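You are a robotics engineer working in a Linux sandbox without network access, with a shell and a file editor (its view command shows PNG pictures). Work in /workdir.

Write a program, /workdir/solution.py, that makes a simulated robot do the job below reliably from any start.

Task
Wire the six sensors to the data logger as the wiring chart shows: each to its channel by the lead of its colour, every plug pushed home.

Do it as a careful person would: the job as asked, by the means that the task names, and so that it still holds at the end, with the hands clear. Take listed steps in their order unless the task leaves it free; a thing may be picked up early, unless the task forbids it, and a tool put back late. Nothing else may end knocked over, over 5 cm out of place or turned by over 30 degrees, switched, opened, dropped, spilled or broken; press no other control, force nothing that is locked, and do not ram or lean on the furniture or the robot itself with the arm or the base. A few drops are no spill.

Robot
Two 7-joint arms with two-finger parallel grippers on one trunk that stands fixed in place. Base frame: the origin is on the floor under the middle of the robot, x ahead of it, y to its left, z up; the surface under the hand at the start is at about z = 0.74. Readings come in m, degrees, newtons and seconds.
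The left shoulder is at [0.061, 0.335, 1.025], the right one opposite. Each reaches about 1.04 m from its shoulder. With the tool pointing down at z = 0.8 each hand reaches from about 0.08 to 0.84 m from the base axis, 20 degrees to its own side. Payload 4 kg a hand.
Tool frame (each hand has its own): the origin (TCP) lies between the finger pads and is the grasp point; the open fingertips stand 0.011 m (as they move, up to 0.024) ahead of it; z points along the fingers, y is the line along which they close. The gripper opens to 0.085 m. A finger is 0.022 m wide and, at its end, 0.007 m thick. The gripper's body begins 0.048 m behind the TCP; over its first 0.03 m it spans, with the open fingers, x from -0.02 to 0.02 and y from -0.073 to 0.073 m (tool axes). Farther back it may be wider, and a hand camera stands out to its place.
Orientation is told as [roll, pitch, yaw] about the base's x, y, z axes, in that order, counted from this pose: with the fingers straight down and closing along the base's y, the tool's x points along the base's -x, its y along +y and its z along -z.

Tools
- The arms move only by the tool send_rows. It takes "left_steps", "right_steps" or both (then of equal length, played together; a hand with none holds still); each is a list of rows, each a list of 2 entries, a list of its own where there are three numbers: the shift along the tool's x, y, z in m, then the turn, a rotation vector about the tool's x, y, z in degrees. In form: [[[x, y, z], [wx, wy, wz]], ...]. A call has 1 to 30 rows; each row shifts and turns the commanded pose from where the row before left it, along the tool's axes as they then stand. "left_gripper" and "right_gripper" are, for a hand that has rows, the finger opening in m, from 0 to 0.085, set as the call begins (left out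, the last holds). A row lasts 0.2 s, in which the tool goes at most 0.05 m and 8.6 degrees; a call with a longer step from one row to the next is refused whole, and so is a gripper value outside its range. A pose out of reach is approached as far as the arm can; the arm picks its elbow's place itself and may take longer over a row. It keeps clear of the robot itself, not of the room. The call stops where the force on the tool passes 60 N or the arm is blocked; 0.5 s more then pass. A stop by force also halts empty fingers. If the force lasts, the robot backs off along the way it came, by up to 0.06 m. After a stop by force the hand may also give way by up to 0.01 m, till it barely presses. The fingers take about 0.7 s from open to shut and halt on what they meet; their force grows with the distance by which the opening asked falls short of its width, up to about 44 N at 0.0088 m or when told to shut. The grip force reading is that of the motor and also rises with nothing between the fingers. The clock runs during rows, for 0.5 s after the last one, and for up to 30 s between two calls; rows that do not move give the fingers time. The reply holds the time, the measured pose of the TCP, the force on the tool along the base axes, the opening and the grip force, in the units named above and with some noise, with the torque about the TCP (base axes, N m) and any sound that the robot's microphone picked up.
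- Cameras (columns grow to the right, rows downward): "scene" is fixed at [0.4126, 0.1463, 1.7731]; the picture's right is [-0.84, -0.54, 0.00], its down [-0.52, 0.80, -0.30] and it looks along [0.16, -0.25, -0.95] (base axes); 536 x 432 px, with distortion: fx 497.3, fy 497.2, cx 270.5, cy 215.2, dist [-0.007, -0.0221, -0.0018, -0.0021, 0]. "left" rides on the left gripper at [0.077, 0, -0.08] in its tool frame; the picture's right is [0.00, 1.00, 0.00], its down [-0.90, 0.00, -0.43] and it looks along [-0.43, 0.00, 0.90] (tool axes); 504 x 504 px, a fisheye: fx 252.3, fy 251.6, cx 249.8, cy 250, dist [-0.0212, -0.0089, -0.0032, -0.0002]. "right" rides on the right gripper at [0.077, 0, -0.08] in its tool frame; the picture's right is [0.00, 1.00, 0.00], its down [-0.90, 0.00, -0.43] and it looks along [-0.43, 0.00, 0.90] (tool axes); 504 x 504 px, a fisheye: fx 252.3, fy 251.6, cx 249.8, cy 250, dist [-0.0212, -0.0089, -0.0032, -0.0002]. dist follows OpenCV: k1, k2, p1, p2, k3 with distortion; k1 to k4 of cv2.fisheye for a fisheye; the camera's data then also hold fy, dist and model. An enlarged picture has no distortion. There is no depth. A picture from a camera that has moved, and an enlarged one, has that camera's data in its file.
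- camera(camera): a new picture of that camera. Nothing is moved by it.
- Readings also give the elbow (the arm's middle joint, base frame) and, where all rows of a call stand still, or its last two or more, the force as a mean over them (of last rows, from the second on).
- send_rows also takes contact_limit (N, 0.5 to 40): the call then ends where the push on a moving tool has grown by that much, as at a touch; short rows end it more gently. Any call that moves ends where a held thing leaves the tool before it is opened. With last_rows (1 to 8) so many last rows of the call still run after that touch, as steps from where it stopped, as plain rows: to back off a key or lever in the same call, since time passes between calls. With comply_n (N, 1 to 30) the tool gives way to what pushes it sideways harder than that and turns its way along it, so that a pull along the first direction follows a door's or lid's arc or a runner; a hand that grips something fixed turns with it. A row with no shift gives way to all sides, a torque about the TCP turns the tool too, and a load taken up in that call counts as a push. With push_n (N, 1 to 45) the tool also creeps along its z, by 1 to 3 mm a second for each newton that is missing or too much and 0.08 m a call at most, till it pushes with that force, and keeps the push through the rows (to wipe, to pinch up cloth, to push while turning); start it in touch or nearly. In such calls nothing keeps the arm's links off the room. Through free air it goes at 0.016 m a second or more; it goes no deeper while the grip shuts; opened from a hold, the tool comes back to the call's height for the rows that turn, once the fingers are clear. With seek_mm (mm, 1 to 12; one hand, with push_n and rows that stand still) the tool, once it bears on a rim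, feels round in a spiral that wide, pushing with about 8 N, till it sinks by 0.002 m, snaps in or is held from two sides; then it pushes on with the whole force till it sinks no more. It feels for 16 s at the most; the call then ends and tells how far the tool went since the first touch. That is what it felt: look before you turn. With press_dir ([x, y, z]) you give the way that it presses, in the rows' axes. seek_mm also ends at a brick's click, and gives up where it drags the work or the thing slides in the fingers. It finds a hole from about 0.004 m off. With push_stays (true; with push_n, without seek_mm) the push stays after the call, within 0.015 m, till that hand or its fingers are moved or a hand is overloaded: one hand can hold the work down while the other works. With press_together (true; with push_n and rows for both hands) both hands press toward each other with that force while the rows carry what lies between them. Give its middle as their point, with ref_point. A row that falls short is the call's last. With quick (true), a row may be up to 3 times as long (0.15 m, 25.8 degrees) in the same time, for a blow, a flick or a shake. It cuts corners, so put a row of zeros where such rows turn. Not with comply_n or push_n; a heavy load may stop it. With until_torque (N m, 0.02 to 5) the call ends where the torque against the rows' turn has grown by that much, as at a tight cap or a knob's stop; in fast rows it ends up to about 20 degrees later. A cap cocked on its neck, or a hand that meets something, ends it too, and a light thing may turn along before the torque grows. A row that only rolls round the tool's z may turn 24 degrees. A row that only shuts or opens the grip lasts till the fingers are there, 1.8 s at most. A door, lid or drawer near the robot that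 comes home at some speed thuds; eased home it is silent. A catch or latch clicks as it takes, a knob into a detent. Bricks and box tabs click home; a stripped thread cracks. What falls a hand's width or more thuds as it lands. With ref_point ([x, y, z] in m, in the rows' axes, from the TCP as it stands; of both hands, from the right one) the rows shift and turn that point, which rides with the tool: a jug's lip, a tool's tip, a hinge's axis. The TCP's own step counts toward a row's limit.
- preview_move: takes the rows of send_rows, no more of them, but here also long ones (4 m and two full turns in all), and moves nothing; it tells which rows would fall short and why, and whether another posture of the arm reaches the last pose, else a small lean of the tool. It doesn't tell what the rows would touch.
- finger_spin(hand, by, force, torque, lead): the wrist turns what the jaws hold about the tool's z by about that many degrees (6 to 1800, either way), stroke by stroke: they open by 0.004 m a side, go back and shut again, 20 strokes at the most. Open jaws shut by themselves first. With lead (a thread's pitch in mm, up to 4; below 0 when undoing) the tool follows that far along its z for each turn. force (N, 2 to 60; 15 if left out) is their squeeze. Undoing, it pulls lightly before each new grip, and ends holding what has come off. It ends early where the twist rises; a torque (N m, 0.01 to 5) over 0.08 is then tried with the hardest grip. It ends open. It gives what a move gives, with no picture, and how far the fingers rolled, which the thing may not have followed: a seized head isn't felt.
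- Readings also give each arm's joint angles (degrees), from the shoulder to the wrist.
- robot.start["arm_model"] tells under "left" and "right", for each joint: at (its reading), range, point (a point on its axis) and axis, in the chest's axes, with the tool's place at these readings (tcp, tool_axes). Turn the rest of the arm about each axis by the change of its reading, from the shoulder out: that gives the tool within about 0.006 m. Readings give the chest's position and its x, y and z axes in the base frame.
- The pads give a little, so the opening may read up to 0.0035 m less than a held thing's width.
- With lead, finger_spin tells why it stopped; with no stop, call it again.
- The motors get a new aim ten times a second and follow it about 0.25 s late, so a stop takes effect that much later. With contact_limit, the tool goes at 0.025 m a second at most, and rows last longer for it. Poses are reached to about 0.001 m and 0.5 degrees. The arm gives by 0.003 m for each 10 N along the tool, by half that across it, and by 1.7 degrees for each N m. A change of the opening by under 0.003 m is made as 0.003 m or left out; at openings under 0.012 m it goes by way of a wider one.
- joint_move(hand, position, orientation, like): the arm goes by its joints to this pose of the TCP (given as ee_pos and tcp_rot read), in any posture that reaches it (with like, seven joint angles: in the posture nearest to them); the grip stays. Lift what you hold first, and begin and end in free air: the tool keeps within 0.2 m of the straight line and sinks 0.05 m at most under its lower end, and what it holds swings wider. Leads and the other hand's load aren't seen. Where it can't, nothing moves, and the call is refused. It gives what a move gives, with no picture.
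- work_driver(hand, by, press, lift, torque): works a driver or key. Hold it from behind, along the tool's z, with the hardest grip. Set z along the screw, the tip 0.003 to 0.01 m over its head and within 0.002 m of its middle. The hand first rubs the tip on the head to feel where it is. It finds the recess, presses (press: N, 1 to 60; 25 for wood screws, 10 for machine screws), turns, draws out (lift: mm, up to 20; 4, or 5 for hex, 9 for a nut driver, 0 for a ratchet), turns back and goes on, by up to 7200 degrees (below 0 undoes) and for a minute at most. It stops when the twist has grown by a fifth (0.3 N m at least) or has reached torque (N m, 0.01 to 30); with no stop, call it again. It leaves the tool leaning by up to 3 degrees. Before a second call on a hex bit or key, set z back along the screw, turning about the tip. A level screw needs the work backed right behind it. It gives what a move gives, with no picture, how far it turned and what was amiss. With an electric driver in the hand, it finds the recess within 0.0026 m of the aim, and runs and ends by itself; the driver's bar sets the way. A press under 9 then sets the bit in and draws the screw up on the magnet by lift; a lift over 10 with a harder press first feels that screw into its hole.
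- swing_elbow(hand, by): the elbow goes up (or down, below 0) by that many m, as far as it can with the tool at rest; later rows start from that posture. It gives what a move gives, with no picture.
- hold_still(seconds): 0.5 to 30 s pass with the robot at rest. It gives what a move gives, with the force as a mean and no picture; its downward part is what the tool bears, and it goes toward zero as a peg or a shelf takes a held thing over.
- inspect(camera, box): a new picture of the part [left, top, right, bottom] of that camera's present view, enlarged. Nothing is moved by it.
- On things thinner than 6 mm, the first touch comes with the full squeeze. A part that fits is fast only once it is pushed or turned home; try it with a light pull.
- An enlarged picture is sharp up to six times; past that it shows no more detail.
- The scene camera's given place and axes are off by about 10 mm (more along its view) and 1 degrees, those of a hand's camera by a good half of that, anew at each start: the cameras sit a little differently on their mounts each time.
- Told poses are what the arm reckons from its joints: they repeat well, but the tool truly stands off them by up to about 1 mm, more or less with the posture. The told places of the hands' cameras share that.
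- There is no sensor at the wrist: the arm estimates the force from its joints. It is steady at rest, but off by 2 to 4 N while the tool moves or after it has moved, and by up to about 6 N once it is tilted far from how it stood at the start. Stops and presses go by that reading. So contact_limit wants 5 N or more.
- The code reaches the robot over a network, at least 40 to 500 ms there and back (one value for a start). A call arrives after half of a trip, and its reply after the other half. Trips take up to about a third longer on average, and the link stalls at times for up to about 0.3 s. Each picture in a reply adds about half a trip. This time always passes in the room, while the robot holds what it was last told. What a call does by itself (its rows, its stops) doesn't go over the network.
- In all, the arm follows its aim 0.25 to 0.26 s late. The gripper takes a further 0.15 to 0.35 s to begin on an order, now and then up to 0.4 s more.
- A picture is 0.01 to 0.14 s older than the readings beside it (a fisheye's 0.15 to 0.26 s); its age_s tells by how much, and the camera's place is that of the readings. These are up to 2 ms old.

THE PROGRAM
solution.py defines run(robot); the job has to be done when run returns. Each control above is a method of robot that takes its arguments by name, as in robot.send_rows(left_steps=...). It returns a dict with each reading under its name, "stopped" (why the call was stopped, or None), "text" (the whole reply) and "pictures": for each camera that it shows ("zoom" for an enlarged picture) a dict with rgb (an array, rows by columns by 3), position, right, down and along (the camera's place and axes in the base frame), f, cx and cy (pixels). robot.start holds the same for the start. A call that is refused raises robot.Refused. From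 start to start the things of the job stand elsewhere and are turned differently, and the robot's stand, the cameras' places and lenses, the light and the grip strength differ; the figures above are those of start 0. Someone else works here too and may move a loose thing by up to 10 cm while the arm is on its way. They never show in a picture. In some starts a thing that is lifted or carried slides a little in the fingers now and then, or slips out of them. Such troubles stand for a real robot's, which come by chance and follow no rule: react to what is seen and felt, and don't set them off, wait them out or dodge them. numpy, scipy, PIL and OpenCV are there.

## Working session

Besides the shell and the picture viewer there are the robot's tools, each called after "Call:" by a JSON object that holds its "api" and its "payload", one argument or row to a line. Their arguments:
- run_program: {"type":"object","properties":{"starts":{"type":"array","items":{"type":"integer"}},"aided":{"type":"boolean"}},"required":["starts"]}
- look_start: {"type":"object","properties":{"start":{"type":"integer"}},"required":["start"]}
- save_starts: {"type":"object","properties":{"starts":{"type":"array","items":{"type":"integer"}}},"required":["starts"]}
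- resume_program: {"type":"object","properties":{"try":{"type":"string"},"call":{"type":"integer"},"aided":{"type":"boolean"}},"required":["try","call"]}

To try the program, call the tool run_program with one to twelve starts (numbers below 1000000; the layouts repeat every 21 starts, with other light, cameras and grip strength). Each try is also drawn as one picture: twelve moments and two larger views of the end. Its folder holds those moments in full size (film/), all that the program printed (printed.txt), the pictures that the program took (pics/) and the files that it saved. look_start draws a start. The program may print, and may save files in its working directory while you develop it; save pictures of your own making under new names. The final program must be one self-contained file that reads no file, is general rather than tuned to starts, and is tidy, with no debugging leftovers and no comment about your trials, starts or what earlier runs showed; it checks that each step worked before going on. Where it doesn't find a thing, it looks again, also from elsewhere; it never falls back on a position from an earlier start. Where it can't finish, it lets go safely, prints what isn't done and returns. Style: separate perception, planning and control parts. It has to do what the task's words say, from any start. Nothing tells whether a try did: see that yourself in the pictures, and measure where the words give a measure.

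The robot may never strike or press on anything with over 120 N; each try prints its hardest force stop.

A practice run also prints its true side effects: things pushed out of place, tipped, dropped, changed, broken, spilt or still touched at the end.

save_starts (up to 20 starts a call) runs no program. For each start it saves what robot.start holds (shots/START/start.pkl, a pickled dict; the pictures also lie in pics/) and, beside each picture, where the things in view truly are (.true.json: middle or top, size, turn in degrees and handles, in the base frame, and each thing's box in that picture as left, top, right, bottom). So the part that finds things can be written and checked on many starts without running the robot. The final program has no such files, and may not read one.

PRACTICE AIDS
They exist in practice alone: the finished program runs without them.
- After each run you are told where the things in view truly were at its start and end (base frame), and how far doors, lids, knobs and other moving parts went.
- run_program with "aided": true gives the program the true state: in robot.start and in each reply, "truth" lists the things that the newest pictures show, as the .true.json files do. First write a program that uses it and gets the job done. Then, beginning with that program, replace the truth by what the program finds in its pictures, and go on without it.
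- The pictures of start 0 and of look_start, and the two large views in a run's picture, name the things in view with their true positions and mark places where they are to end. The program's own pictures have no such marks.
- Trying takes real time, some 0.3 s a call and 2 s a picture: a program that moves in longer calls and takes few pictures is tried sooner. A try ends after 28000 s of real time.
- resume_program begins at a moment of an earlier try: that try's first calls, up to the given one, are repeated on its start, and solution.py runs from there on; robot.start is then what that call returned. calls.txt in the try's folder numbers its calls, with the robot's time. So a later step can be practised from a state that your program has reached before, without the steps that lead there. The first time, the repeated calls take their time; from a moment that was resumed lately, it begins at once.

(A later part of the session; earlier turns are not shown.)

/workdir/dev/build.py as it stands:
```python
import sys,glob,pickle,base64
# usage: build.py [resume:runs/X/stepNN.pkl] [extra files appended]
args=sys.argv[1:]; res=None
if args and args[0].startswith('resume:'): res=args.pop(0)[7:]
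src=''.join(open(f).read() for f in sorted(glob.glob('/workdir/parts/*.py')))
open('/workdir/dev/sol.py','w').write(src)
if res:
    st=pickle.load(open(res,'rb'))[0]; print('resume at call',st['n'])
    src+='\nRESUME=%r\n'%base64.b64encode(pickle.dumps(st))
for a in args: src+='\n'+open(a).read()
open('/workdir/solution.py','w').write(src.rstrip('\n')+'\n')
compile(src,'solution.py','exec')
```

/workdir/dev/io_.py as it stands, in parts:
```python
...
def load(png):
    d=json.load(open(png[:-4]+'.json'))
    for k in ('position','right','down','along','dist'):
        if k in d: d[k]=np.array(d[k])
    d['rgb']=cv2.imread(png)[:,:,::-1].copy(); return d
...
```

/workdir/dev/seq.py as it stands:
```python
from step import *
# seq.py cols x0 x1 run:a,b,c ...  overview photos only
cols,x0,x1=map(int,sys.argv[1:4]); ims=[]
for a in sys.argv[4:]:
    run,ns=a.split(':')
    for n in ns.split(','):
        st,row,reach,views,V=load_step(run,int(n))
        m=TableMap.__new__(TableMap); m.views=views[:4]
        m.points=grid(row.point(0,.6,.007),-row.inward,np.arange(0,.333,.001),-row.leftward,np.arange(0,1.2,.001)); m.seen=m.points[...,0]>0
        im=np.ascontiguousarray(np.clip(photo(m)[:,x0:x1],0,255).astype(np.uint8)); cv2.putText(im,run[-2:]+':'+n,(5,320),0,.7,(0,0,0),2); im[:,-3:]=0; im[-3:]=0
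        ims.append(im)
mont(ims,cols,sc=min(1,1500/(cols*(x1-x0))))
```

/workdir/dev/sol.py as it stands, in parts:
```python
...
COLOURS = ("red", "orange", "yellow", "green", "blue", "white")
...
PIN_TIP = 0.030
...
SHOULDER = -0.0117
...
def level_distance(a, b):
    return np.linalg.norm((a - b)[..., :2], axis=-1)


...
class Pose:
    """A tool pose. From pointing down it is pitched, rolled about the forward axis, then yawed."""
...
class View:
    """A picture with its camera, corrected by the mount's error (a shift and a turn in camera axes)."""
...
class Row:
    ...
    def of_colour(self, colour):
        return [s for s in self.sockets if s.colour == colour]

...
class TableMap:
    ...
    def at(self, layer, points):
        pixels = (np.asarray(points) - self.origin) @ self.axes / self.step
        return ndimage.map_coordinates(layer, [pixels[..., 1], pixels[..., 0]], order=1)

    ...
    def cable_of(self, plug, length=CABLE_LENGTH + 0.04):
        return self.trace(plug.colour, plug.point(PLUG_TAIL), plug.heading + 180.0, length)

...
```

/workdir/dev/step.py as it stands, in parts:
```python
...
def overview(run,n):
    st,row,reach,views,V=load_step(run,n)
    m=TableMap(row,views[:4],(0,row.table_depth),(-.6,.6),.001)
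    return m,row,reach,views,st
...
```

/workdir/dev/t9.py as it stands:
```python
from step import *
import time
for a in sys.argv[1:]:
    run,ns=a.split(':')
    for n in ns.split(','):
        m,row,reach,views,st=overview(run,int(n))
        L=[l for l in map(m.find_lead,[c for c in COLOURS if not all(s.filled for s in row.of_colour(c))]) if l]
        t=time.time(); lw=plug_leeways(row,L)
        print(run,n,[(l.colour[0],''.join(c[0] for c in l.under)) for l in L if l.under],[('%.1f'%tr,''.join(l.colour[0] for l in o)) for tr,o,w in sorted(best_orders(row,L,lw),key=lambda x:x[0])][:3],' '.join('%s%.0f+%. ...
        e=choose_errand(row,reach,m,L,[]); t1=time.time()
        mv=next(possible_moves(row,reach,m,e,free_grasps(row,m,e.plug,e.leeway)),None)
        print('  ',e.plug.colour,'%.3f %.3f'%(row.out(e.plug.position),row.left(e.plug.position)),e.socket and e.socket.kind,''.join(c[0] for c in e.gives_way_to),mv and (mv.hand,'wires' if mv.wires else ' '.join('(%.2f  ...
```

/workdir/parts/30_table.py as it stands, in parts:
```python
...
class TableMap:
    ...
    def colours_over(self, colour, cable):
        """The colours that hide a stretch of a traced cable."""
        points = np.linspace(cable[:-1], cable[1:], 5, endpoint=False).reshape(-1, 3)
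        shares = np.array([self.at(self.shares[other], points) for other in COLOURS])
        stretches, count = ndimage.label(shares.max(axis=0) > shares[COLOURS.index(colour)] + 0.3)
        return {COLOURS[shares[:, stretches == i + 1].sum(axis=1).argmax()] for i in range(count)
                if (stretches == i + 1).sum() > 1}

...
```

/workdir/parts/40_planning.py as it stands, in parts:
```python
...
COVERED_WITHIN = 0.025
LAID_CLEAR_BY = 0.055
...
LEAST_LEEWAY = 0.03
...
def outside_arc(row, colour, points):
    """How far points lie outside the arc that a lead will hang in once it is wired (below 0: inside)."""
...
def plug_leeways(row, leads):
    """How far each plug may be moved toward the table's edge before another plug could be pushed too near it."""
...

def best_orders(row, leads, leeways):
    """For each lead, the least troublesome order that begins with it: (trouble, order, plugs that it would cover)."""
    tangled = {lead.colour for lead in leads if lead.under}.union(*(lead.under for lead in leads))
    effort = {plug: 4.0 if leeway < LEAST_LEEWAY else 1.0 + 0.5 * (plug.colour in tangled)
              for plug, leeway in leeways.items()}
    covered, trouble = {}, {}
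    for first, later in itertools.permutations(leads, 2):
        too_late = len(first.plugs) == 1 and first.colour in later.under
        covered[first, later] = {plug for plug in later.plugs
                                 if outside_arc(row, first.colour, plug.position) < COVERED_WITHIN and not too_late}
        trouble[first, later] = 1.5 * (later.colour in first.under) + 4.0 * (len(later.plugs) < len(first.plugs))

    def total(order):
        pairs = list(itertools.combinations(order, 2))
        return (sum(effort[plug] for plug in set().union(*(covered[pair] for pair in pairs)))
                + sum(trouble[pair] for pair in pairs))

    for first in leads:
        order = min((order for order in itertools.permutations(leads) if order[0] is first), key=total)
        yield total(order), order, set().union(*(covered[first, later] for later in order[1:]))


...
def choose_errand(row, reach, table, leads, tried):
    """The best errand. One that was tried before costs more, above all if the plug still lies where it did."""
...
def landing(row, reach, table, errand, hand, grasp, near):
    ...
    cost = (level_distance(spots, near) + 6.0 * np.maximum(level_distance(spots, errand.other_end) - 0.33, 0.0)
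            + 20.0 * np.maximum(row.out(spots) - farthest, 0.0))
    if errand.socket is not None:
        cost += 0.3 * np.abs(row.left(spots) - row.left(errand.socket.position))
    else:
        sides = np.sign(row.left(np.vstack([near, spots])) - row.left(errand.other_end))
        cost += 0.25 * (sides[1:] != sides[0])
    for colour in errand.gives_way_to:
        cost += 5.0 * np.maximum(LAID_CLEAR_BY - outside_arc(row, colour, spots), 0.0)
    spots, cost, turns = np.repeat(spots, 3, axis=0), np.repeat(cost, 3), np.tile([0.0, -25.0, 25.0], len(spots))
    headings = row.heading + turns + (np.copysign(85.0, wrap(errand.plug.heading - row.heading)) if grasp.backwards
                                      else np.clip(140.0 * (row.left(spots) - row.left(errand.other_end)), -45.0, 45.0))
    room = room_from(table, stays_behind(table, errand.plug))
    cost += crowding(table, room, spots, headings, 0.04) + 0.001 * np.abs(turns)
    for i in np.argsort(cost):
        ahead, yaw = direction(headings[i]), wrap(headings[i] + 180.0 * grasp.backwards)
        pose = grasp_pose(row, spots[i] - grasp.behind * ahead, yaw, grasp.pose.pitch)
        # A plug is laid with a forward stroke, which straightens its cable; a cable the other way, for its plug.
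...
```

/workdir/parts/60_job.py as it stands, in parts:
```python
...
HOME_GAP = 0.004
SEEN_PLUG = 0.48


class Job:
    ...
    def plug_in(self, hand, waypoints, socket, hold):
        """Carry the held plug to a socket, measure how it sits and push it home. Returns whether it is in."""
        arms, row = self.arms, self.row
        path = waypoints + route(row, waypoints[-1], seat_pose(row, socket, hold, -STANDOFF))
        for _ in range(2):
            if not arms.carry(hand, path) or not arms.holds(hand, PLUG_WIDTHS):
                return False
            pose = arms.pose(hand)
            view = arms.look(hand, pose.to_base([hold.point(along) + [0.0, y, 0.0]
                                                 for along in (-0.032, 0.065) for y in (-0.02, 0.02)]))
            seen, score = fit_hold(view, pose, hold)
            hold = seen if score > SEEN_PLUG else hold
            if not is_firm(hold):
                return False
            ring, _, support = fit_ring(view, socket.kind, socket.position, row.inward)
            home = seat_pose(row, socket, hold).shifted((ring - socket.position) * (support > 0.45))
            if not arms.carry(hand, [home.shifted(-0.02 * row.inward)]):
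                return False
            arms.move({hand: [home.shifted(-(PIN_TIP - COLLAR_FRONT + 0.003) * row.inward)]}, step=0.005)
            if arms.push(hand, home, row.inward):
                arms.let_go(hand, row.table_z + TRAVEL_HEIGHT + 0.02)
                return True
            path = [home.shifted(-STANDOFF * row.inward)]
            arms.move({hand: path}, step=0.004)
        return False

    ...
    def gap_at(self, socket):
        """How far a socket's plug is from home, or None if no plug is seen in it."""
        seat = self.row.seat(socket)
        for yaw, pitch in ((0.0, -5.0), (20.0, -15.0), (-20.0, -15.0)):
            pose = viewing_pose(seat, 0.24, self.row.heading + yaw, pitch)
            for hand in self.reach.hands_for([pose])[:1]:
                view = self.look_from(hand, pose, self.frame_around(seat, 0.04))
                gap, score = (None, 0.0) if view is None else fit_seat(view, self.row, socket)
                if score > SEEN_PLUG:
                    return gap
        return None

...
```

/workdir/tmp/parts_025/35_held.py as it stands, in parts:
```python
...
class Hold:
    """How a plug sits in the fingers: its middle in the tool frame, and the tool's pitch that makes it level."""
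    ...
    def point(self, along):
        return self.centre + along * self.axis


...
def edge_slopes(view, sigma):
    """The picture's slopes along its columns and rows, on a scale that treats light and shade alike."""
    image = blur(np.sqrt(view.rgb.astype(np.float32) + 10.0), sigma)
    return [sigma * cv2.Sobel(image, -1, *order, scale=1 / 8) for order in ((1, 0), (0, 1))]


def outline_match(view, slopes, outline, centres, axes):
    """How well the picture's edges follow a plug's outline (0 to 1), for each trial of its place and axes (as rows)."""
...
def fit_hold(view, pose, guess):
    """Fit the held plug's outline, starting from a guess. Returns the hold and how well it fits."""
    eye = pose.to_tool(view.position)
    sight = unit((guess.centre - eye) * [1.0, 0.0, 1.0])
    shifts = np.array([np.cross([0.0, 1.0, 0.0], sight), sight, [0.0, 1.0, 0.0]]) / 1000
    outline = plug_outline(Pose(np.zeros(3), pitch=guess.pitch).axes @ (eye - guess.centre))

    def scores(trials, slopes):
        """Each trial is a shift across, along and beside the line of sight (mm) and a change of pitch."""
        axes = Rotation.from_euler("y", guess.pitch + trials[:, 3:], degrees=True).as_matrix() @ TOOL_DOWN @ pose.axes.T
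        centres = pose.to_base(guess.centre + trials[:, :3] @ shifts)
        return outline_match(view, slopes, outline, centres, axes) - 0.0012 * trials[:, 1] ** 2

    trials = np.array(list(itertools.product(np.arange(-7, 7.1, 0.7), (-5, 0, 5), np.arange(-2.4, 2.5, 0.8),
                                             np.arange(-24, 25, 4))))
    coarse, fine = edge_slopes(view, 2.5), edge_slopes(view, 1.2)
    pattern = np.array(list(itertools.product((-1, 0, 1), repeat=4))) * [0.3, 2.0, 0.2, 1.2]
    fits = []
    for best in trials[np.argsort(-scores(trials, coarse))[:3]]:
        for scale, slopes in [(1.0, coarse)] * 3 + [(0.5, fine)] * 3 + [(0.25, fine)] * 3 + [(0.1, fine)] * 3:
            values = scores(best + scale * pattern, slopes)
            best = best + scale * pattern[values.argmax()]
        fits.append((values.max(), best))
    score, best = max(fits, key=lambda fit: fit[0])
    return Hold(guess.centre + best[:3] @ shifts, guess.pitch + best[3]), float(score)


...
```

View /workdir/tmp/a.png

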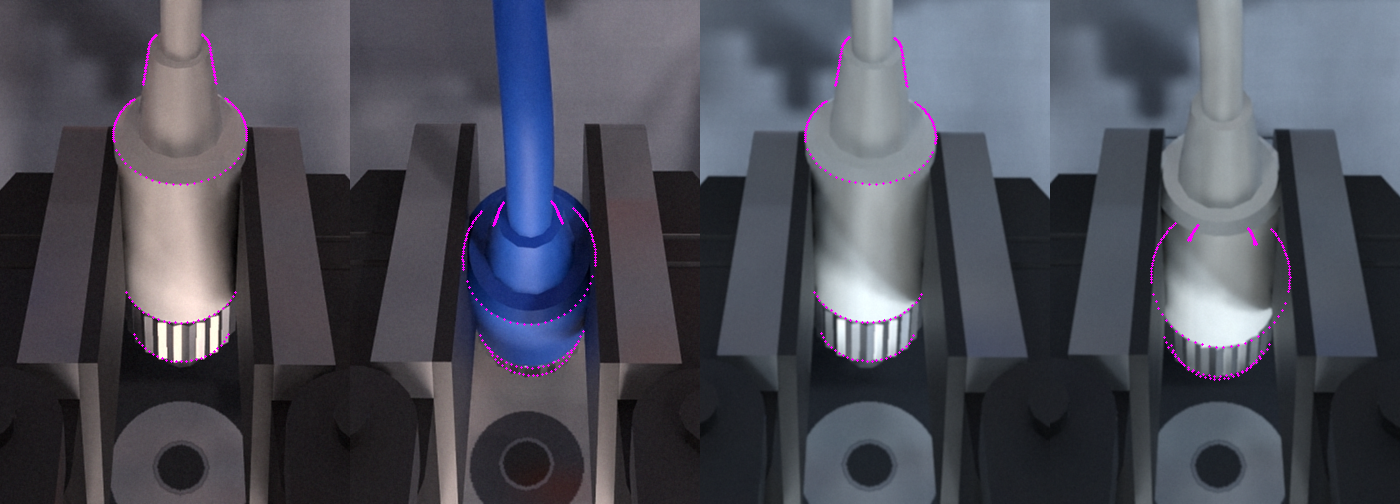

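```bash
cd /workdir && cp -r parts tmp/parts_027 && cd dev && cat > t18.py <<'EOF'
from step import *
import re,glob,os
D=[]
for f in sorted(glob.glob('/workdir/runs/02[2-7]_*/log.txt')):
    run=f.split('/')[-2]
    for k,t in enumerate(open(f).read().split('==== step ')[1:],1):
        fits=re.findall(r'fit_hold .*? H\(\[(\S+) (\S+) (\S+)\] p(\S+)\) => \(H\(\[(\S+) (\S+) (\S+)\] p(\S+)\), (\S+)\)',t)
        if not fits: continue
        st,V=pickle.load(open(f'/workdir/runs/{run}/step{k:02d}.pkl','rb'))
        col=re.search(r'=> E\((\w+)',t)[1]; ok=bool(re.search(r'plug_in .*=> True',t))
        for i,(x,v) in enumerate(zip(fits,V[-len(fits):])):
            D.append(dict(id=f'{run}:{k}',col=col,ok=ok and i==len(fits)-1,x=np.array(x,float),pic=v['pic'],err=st['err'][v['hand']],pose=v['pose']))
pickle.dump(D,open('/workdir/tmp/held.pkl','wb')); print(len(D),sum(d['ok'] for d in D),[(d['id'],d['x'][4:].tolist()) for d in D if not d['ok']])
EOF
python t18.py; cd .. && python - <<'EOF'
def sub(path, old, new):
    s=open(path).read()
    assert s.count(old)==1, (path, old, s.count(old))
    open(path,'w').write(s.replace(old,new))
H='parts/35_held.py'
sub(H,'''    """Fit the held plug's outline, starting from a guess. Returns the hold and how well it fits."""''',
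'''    """Fit the held plug's outline, favouring a guess. Returns the hold and how well it fits."""''')
sub(H,'''        return outline_match(view, slopes, outline, centres, axes) - 0.0012 * trials[:, 1] ** 2
''','''        return outline_match(view, slopes, outline, centres, axes) - trials ** 2 @ [0.0, 0.0012, 0.0, 0.00005]
''')
sub(H,'''    trials = np.array(list(itertools.product(np.arange(-7, 7.1, 0.7), (-5, 0, 5), np.arange(-2.4, 2.5, 0.8),
                                             np.arange(-24, 25, 4))))
    coarse, fine = edge_slopes(view, 2.5), edge_slopes(view, 1.2)
    pattern = np.array(list(itertools.product((-1, 0, 1), repeat=4))) * [0.3, 2.0, 0.2, 1.2]
    fits = []
    for best in trials[np.argsort(-scores(trials, coarse))[:3]]:
''','''    coarse, fine = edge_slopes(view, 2.5), edge_slopes(view, 1.2)
    pattern = np.array(list(itertools.product((-1, 0, 1), repeat=4))) * [0.3, 2.0, 0.2, 1.2]
    fits = []
    for turn in range(-24, 25, 6):
        trials = np.array(list(itertools.product(np.arange(-7, 7.1, 0.7), (-4, 0, 4), np.arange(-2.4, 2.5, 0.8),
                                                 (turn - 2, turn, turn + 2))))
        best = trials[scores(trials, coarse).argmax()]
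''')
EOF
python dev/build.py dev/wrap.py; cd dev; cat > t19.py <<'EOF'
from step import *
import time
from multiprocessing import Pool
D=pickle.load(open('/workdir/tmp/held.pkl','rb'))
def one(i):
    d=D[i]; x=d['x']; t=time.process_time()
    h,s=fit_hold(View(d['pic'],d['err']),Pose(**d['pose']),Hold(x[:3]/1000,x[3]))
    return [*(h.centre*1000),h.pitch,s,time.process_time()-t]
cv2.setNumThreads(1)
R=np.array(Pool(2).map(one,range(len(D)))); pickle.dump(R,open('/workdir/tmp/held_res.pkl','wb'))
print('time',R[:,5].mean(),'score',np.percentile(R[:,4],[0,1,2,5,50]))
tip=lambda x:Hold(x[:3]/1000,x[3]).point(PIN_TIP)*1000
for d,r in zip(D,R):
    x=d['x'][4:]; e=tip(r)-tip(x); ax=Hold(x[:3],x[3]).axis; e=e-(e@ax)*ax
    if np.linalg.norm(e)>.8 or r[4]<.5 or not d['ok']: print(d['id'],d['col'],d['ok'],x.tolist(),'->',r[:5].round(2).tolist(),'tip off %.1f'%np.linalg.norm(e))
EOF
OMP_NUM_THREADS=1 timeout 560 python t19.py
```

```text
531 524 [('022_start22:15', [-3.8, -0.2, 21.8, -11.4, 0.6371]), ('024_start39:14', [-5.2, -0.3, 14.8, -36.4, 0.4943]), ('025_start36:10', [1.6, -1.1, 14.2, -29.1, 0.6503]), ('027_start42:8', [-4.4, -0.3, 14.1, -36.5, 0.4994]), ('027_start56:15', [-4.3, 0.5, 14.1, -35.9, 0.5411]), ('027_start56:23', [-7.9, 0.4, 15.8, -37.7, 0.4669]), ('027_start56:23', [-7.0, 0.4, 15.7, -38.1, 0.4776])]
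time 0.7312609052862523 score [0.3747 0.5157 0.5311 0.5465 0.6073]
022_start22:15 blue False [-3.8, -0.2, 21.8, -11.4, 0.6371] -> [-3.72, -0.2, 21.64, -11.42, 0.64] tip off 0.1
024_start39:14 white False [-5.2, -0.3, 14.8, -36.4, 0.4943] -> [2.04, -0.13, 18.67, -12.32, 0.58] tip off 4.8
025_start36:10 white False [1.6, -1.1, 14.2, -29.1, 0.6503] -> [1.49, -1.03, 14.31, -29.2, 0.64] tip off 0.1
027_start42:8 white False [-4.4, -0.3, 14.1, -36.5, 0.4994] -> [1.66, -0.23, 19.15, -12.4, 0.54] tip off 4.6
027_start56:15 white False [-4.3, 0.5, 14.1, -35.9, 0.5411] -> [1.58, 0.57, 19.13, -12.42, 0.64] tip off 4.4
027_start56:23 blue False [-7.9, 0.4, 15.8, -37.7, 0.4669] -> [-8.48, 0.55, 17.09, -34.0, 0.46] tip off 1.3
027_start56:23 blue False [-7.0, 0.4, 15.7, -38.1, 0.4776] -> [-5.37, 1.73, 17.3, -33.28, 0.37] tip off 1.4
```

```bash
cd /workdir && python - <<'EOF'
def sub(path, old, new):
    s=open(path).read()
    assert s.count(old)==1, (path, old, s.count(old))
    open(path,'w').write(s.replace(old,new))
J='parts/60_job.py'
sub(J,"hold = seen if score > SEEN_PLUG else hold","hold = seen if score > SEEN_IN_HAND else hold")
sub(J,"                if score > SEEN_PLUG:","                if score > SEEN_IN_SOCKET:")
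sub(J,"SEEN_PLUG = 0.48\n","SEEN_IN_HAND = 0.4\nSEEN_IN_SOCKET = 0.48\n")
EOF
python dev/build.py dev/wrap.py; cd dev; cat > t20.py <<'EOF'
from step import *
import glob
def runs_of(m,colour,cable):
    points = np.linspace(cable[:-1], cable[1:], 5, endpoint=False, axis=1).reshape(-1, 3)
    shares = np.array([m.at(m.shares[o], points) for o in COLOURS])
    st, count = ndimage.label(shares.max(axis=0) > shares[COLOURS.index(colour)] + 0.3)
    return [(COLOURS[shares[:, st == i + 1].sum(axis=1).argmax()],int((st==i+1).sum()),points[st==i+1].mean(axis=0)) for i in range(count)]
for a in sys.argv[1:]:
    run,n=a.split(':'); m,row,reach,views,st=overview(run,int(n))
    L=[l for l in map(m.find_lead,[c for c in COLOURS if not all(s.filled for s in row.of_colour(c))]) if l]
    by={l.colour:l for l in L}; out=[]
    for l in L:
        best={}
        for p in l.plugs:
            for c,k,pt in runs_of(m,l.colour,np.vstack([p.position,p.point(SHOULDER),m.cable_of(p)])):
                real=c in by and level_distance(by[c].points,pt).min()<.01
                best[c,real]=max(best.get((c,real),0),k)
        out+=['%s<%s%s%d'%(l.colour[0].upper(),c[0],'' if real else '?',k) for (c,real),k in best.items()]
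    print(a[4:],'old',' '.join(l.colour[0].upper()+'<'+''.join(c[0] for c in l.under) for l in L if l.under),'| new',' '.join(out))
EOF
python t20.py $(cd ../runs; for r in 026_* 027_*; do echo $r:1; done) 027_start56:16 027_start56:13 026_start44:8 026_start44:4
```

```text
start37:1 old R<wg | new R<w8 R<o?1 R<g4 Y<o2 G<w5
start44:1 old G<w B<y | new Y<b5 G<w6 B<y9
start45:1 old R<w | new R<w6 O<y4
start47:1 old  | new 
start50:1 old  | new 
start57:1 old W<g | new G<w4 W<g7
start58:1 old R<w | new R<w10 R<g3 R<o?1 Y<o4 G<w5
start61:1 old R<w O<y | new R<w6 O<y6 Y<o5
start42:1 old R<o | new R<o16 O<r4
start43:1 old  | new W<g4
start46:1 old  | new 
start48:1 old  | new O<w?5 Y<o4 B<y5
start49:1 old R<yo O<r | new R<o8 R<y10 O<r7 Y<o4 Y<r5
start51:1 old  | new 
start52:1 old  | new 
start53:1 old  | new 
start54:1 old R<o | new R<o6 O<r4
start55:1 old  | new 
start56:1 old R<o O<r | new R<o9 O<r8
start59:1 old  | new 
start56:16 old  | new B<w4
start56:13 old  | new B<w5
start44:8 old G<o B<y | new Y<b5 G<r7 G<w5 B<y?7 B<y18 W<r5
start44:4 old G<o | new Y<b5 G<r6 G<w5 B<y5 W<r5
```

```bash
cd /workdir/dev && python seq.py 2 130 1070 026_start37:1 026_start44:1 026_start57:1 026_start61:1 027_start42:1 027_start48:1 027_start49:1 027_start52:1 027_start54:1 027_start56:1 026_start45:1 027_start43:1
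```

```text
(no output)
```

View /workdir/tmp/a.png

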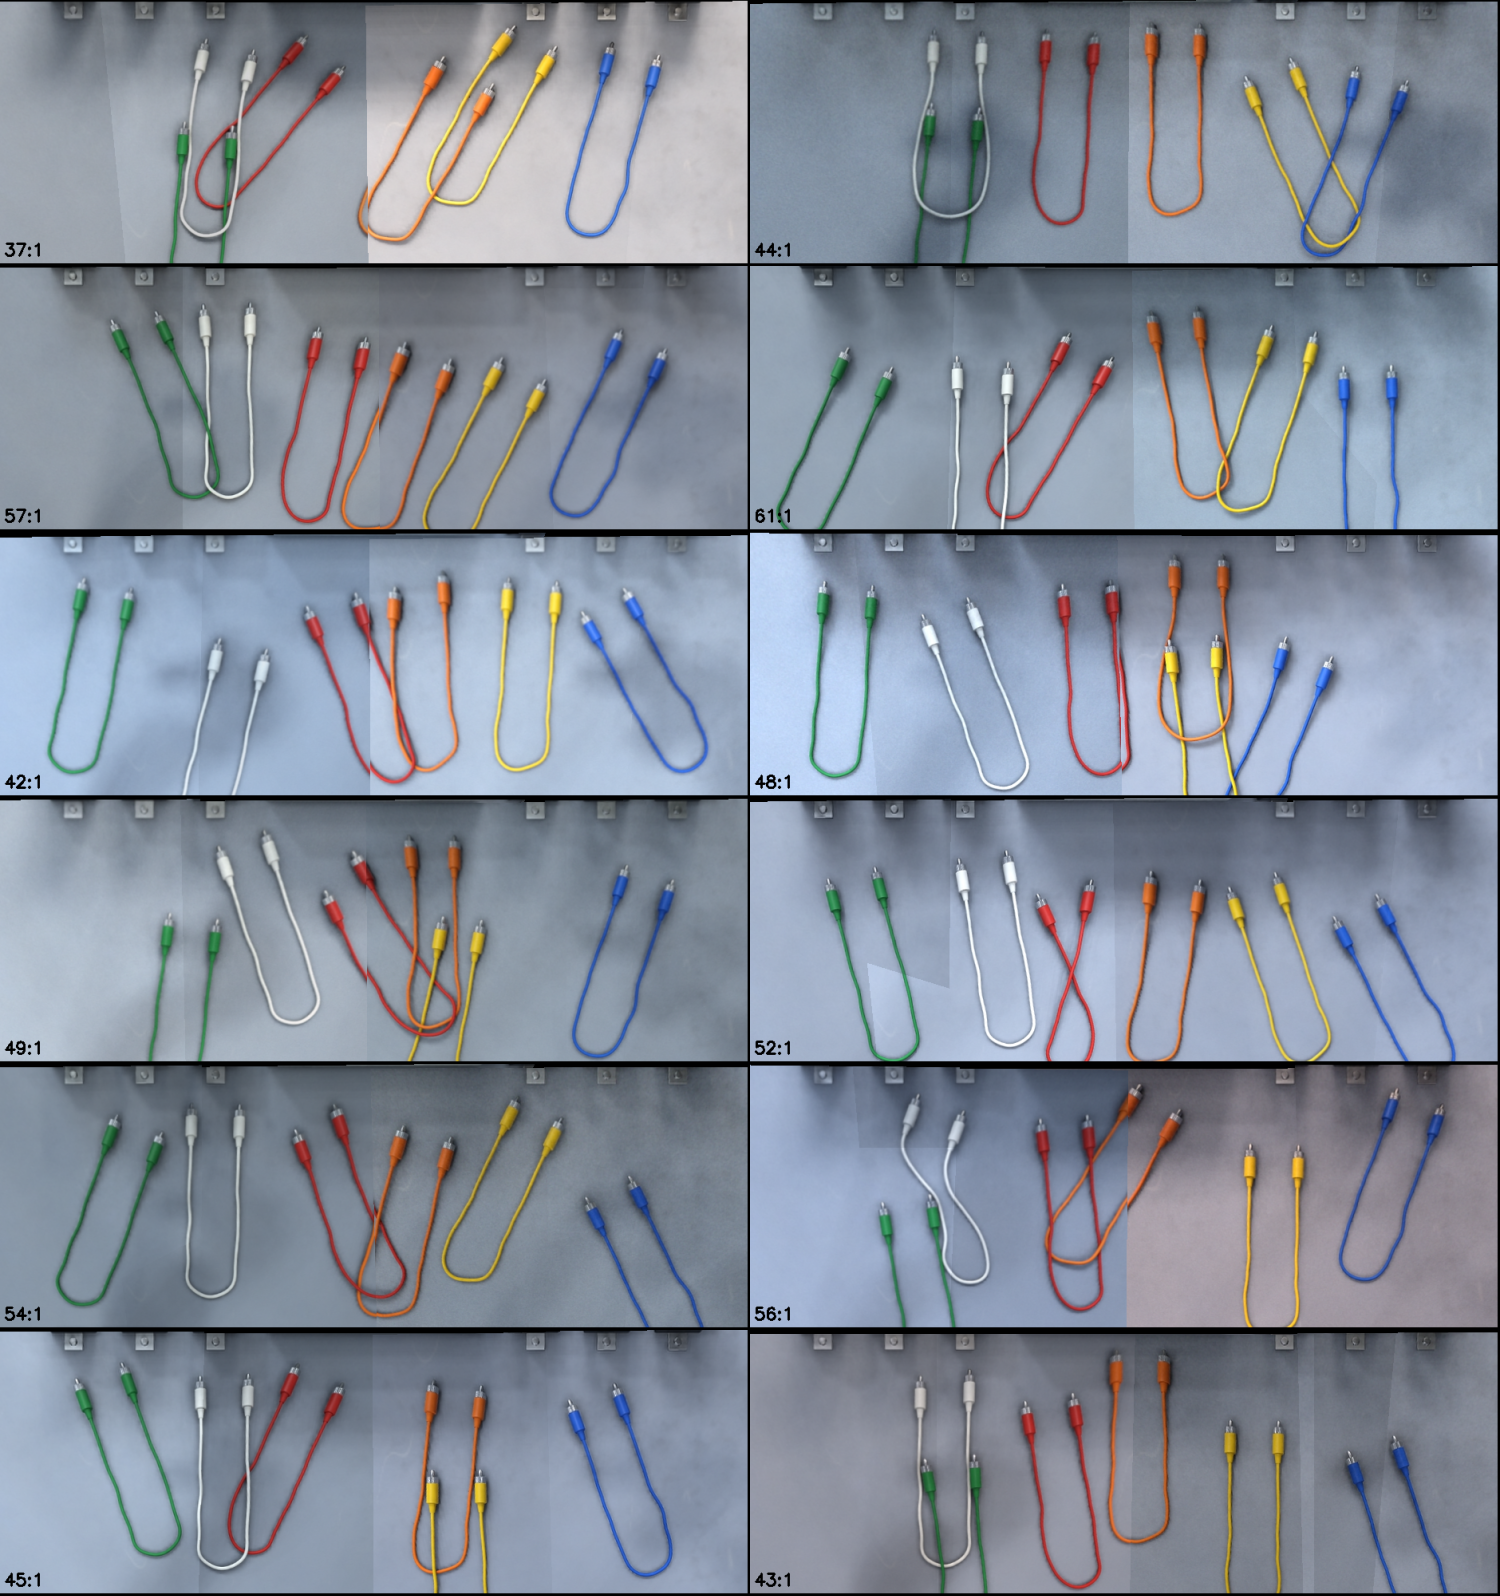

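```bash
cd /workdir && python - <<'EOF'
def sub(path, old, new):
    s=open(path).read()
    assert s.count(old)==1, (path, old, s.count(old))
    open(path,'w').write(s.replace(old,new))
sub('parts/30_table.py',"np.linspace(cable[:-1], cable[1:], 5, endpoint=False).reshape(-1, 3)","np.linspace(cable[:-1], cable[1:], 5, endpoint=False, axis=1).reshape(-1, 3)")
sub('parts/40_planning.py','''    tangled = {lead.colour for lead in leads if lead.under}.union(*(lead.under for lead in leads))
    effort = {plug: 4.0 if leeway < LEAST_LEEWAY else 1.0 + 0.5 * (plug.colour in tangled)
              for plug, leeway in leeways.items()}
''','''    effort = {plug: 4.0 if leeways[plug] < LEAST_LEEWAY else 1.0 + tangle(lead, leads)
              for lead in leads for plug in lead.plugs}
''')
sub('parts/40_planning.py','''def best_orders(''','''def tangle(lead, leads):
    """A cost for shifting a lead that lies on another, under another, or worst of all both."""
    return max((0.0, 0.25, 0.5, 1.5)[(lead.colour in other.under) + 2 * (other.colour in lead.under)] for other in leads)


def best_orders(''')
EOF
python dev/build.py dev/wrap.py; cd dev; cat > t21.py <<'EOF'
from step import *
import re
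for a in sys.argv[1:]:
    run,n=a.split(':'); m,row,reach,views,st=overview(run,int(n))
    L=[l for l in map(m.find_lead,[c for c in COLOURS if not all(s.filled for s in row.of_colour(c))]) if l]
    lw=plug_leeways(row,L); e=choose_errand(row,reach,m,L,[])
    t=open(f'/workdir/runs/{run}/log.txt').read().split('==== step ')[int(n)]
    old=re.search(r'=> E\((\w)\w+\[.*?->\w+-(park \w*|\w)',t)
    print(a[9:],' '.join(l.colour[0].upper()+'<'+''.join(c[0] for c in l.under) for l in L if l.under),'|',' '.join('%s:%.1f(%s)'%(''.join(l.colour[0] for l in o),tr,''.join(sorted(p.colour[0] for p in w))) for tr,o,w in sorted(best_orders(row,L,lw),key=lambda x:x[0])[:3]),'| new',e.plug.colour[0],e.socket.kind[0] if e.socket else 'park '+''.join(c[0] for c in e.gives_way_to),'| old',old[1],old[2])
EOF
python t21.py $(cd ../runs; for r in 026_* 027_*; do echo $r:1; done) 027_start56:16 026_start44:2 026_start44:3 026_start37:2 026_start57:3
```

```text
37:1 R<gw Y<o G<w | obwrgy:6.5(bbyy) bowrgy:7.0(ooyy) wrogyb:7.8(boyy) | new b park o | old b park o
44:1 Y<b G<w B<y | ybowgr:8.2(grw) rybowg:9.0(gww) grybow:9.5(orrww) | new w park ybo | old w park ybo
45:1 R<w O<y | owrygb:5.5(bb) wryogb:5.5(bbo) yogbwr:7.5(rww) | new b park owryg | old b park owryg
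47:1  | ryogbw:5.0(gww) owrygb:5.0(bbyy) wroygb:5.0(byy) | new g park ryo | old g park ryo
50:1  | ryogbw:5.0(ggww) obwygr:5.0(byy) yogrbw:5.0(rww) | new g park ryo | old g park ryo
57:1 G<w W<g | obwygr:6.5(by) woygrb:6.5(byy) bowygr:7.5(oory) | new b park o | old r park g
58:1 R<gw Y<o G<w | obwrgy:6.5(bbyy) bowrgy:7.0(ooyy) wrogyb:7.8(boyy) | new b park o | old b park o
61:1 R<w O<y Y<o | ryogbw:6.5(ww) yobwrg:6.5(rww) obwryg:7.5(byy) | new w park ryogb | old w park ryogb
42:1 R<o O<r | robwyg:7.5(gg) orbwyg:7.5(bbyy) yrogbw:7.5(ww) | new g park robwy | old b park or
43:1 W<g | obwrgy:3.5(yy) wrogyb:3.5(yy) rgyobw:4.0(ww) | new y park obwrg | old y park obwrg
46:1  | ryogbw:5.0(gww) owrygb:5.0(bbyy) yrogbw:6.0(rww) | new g park ryo | old g park ryo
48:1 O<w Y<o B<y | oybwgr:4.8() roygbw:6.0(ggww) groybw:6.0(rrww) | new o c | old w park yob
49:1 R<yo O<r Y<ro | rogybw:6.0(ww) orgybw:6.0(b) yrogbw:8.5(gww) | new w park rogyb | old b park owyrg
51:1  | yobwgr:5.0(rw) ryogbw:6.0(ggww) obwryg:6.0(bbyy) | new w park yob | old w park yob
52:1  | ryogbw:3.0(gww) obwryg:3.0(yy) yrogbw:4.0(rww) | new g park ryo | old g park ryo
53:1  | yobwgr:5.0(rw) ryogbw:6.0(ggww) obwryg:6.0(bbyy) | new w park yob | old w park yob
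54:1 R<o O<r | ryogbw:5.5(ggww) obwryg:5.5(yy) yobwrg:7.0(rw) | new g park ryo | old y park obwr
55:1  | ryogbw:5.0(ggww) obwygr:5.0(byy) yogrbw:5.0(rww) | new g park ryo | old g park ryo
56:1 R<o O<r | ryogbw:5.5(ww) obwryg:5.5(bbyy) wroygb:5.5(yy) | new w park ryogb | old w park ryogb
59:1  | ryogbw:5.0(gww) obwryg:5.0(bbyy) bowryg:5.0(ooyy) | new g park ryo | old g park ryo
56:16 B<w | wgb:0.0() gwb:4.0() bwg:5.5() | new w s | old b park wg
44:2 Y<b G<w B<y | ybowgr:8.2(grw) rybowg:9.0(gww) grybow:9.5(orrww) | new w park ybo | old r park ybowg
44:3 Y<b G<wr B<y W<r | rybowg:9.5(gww) yrbowg:9.5(gw) grybow:10.8(orww) | new w park rybo | old y park owrg
37:2 R<gw O<y G<w | obwrgy:5.5(yy) wrgyob:6.5(boyy) ryobwg:7.0(ww) | new y park obwrg | old y park obwrg
57:3 G<w W<g | obwygr:4.5(by) woygrb:4.5(byy) bowygr:5.5(ooy) | new b park o | old w park yogrb
```

```bash
cd /workdir && python - <<'EOF'
def sub(path, old, new):
    s=open(path).read()
    assert s.count(old)==1, (path, old, s.count(old))
    open(path,'w').write(s.replace(old,new))
sub('parts/40_planning.py','''        cost += 5.0 * np.maximum(LAID_CLEAR_BY - outside_arc(row, colour, spots), 0.0)
''','''        clearance = outside_arc(row, colour, spots)
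        cost += 5.0 * np.maximum(LAID_CLEAR_BY - clearance, 0.0) + 0.2 * (clearance < COVERED_WITHIN + 0.005)
''')
sub('parts/40_planning.py','''    return max((0.0, 0.25, 0.5, 1.5)[(lead.colour in other.under) + 2 * (other.colour in lead.under)] for other in leads)
''','''    crossings = [(lead.colour in other.under, other.colour in lead.under) for other in leads]
    return max(0.25 * over + 0.5 * under + 0.75 * (over and under) for over, under in crossings)
''')
EOF
python dev/build.py dev/wrap.py;  awk 'length>120{print FILENAME": "FNR}' parts/*.py; cd dev; python t9.py 026_start44:1,2,3 026_start57:1 027_start42:1 027_start49:1 027_start56:1,2,3 026_start47:2,3 026_start50:2,3 026_start37:2,3 | grep '^  ' | cut -c1-130
```

```text
   white 0.064 0.181 None ybo ('left', '(0.20 0.01 y-7) (0.20 0.01 y-7)') 2.5 0.2
   white 0.102 0.211 None ybo ('left', '(0.23 0.22 y-4) (0.23 0.22 y-4)') 2.5 0.2
   white 0.099 0.211 None rybo ('left', '(0.22 0.08 y-28) (0.18 0.05 y-28)') 2.5 0.2
   blue 0.105 -0.297 None o ('right', '(0.27 -0.28 y12) (0.20 -0.26 y12)') 2.0 0.1
   green 0.086 0.371 None robwy ('left', '(0.20 0.39 y13) (0.13 0.41 y13)') 1.9 0.1
   white 0.065 0.132 None rogyb ('right', '(0.28 0.06 y9) (0.23 0.07 y9)') 1.8 0.2
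   white 0.081 0.211 None ryogb ('left', '(0.18 0.36 y12) (0.17 0.36 y12)') 1.8 0.2
   white 0.067 0.265 None ryob ('left', '(0.16 0.32 y-4) (0.16 0.32 y-4)') 1.8 0.2
   white 0.136 0.324 None ryob ('left', '(0.25 0.23 y13) (0.20 0.24 y13)') 1.5 0.2
   white 0.072 0.155 None ryogb ('left', '(0.28 -0.02 y-7) (0.25 -0.02 y-7)') 1.6 0.2
   white 0.107 0.200 None ry ('left', '(0.17 0.29 y16) (0.17 0.29 y16)') 1.4 0.2
   white 0.136 0.134 None ryogb ('left', '(0.28 0.04 y3) (0.21 0.04 y3)') 1.4 0.2
   yellow 0.122 -0.234 None owr ('right', '(0.25 -0.36 y-31) (0.19 -0.40 y-31)') 1.3 0.2
   yellow 0.056 -0.158 None obwrg ('right', '(0.22 0.03 y35) (0.19 0.05 y35)') 1.9 0.2
   yellow 0.122 -0.183 None obwrg ('right', '(0.23 -0.14 y-25) (0.23 -0.14 y-25)') 1.6 0.2
```

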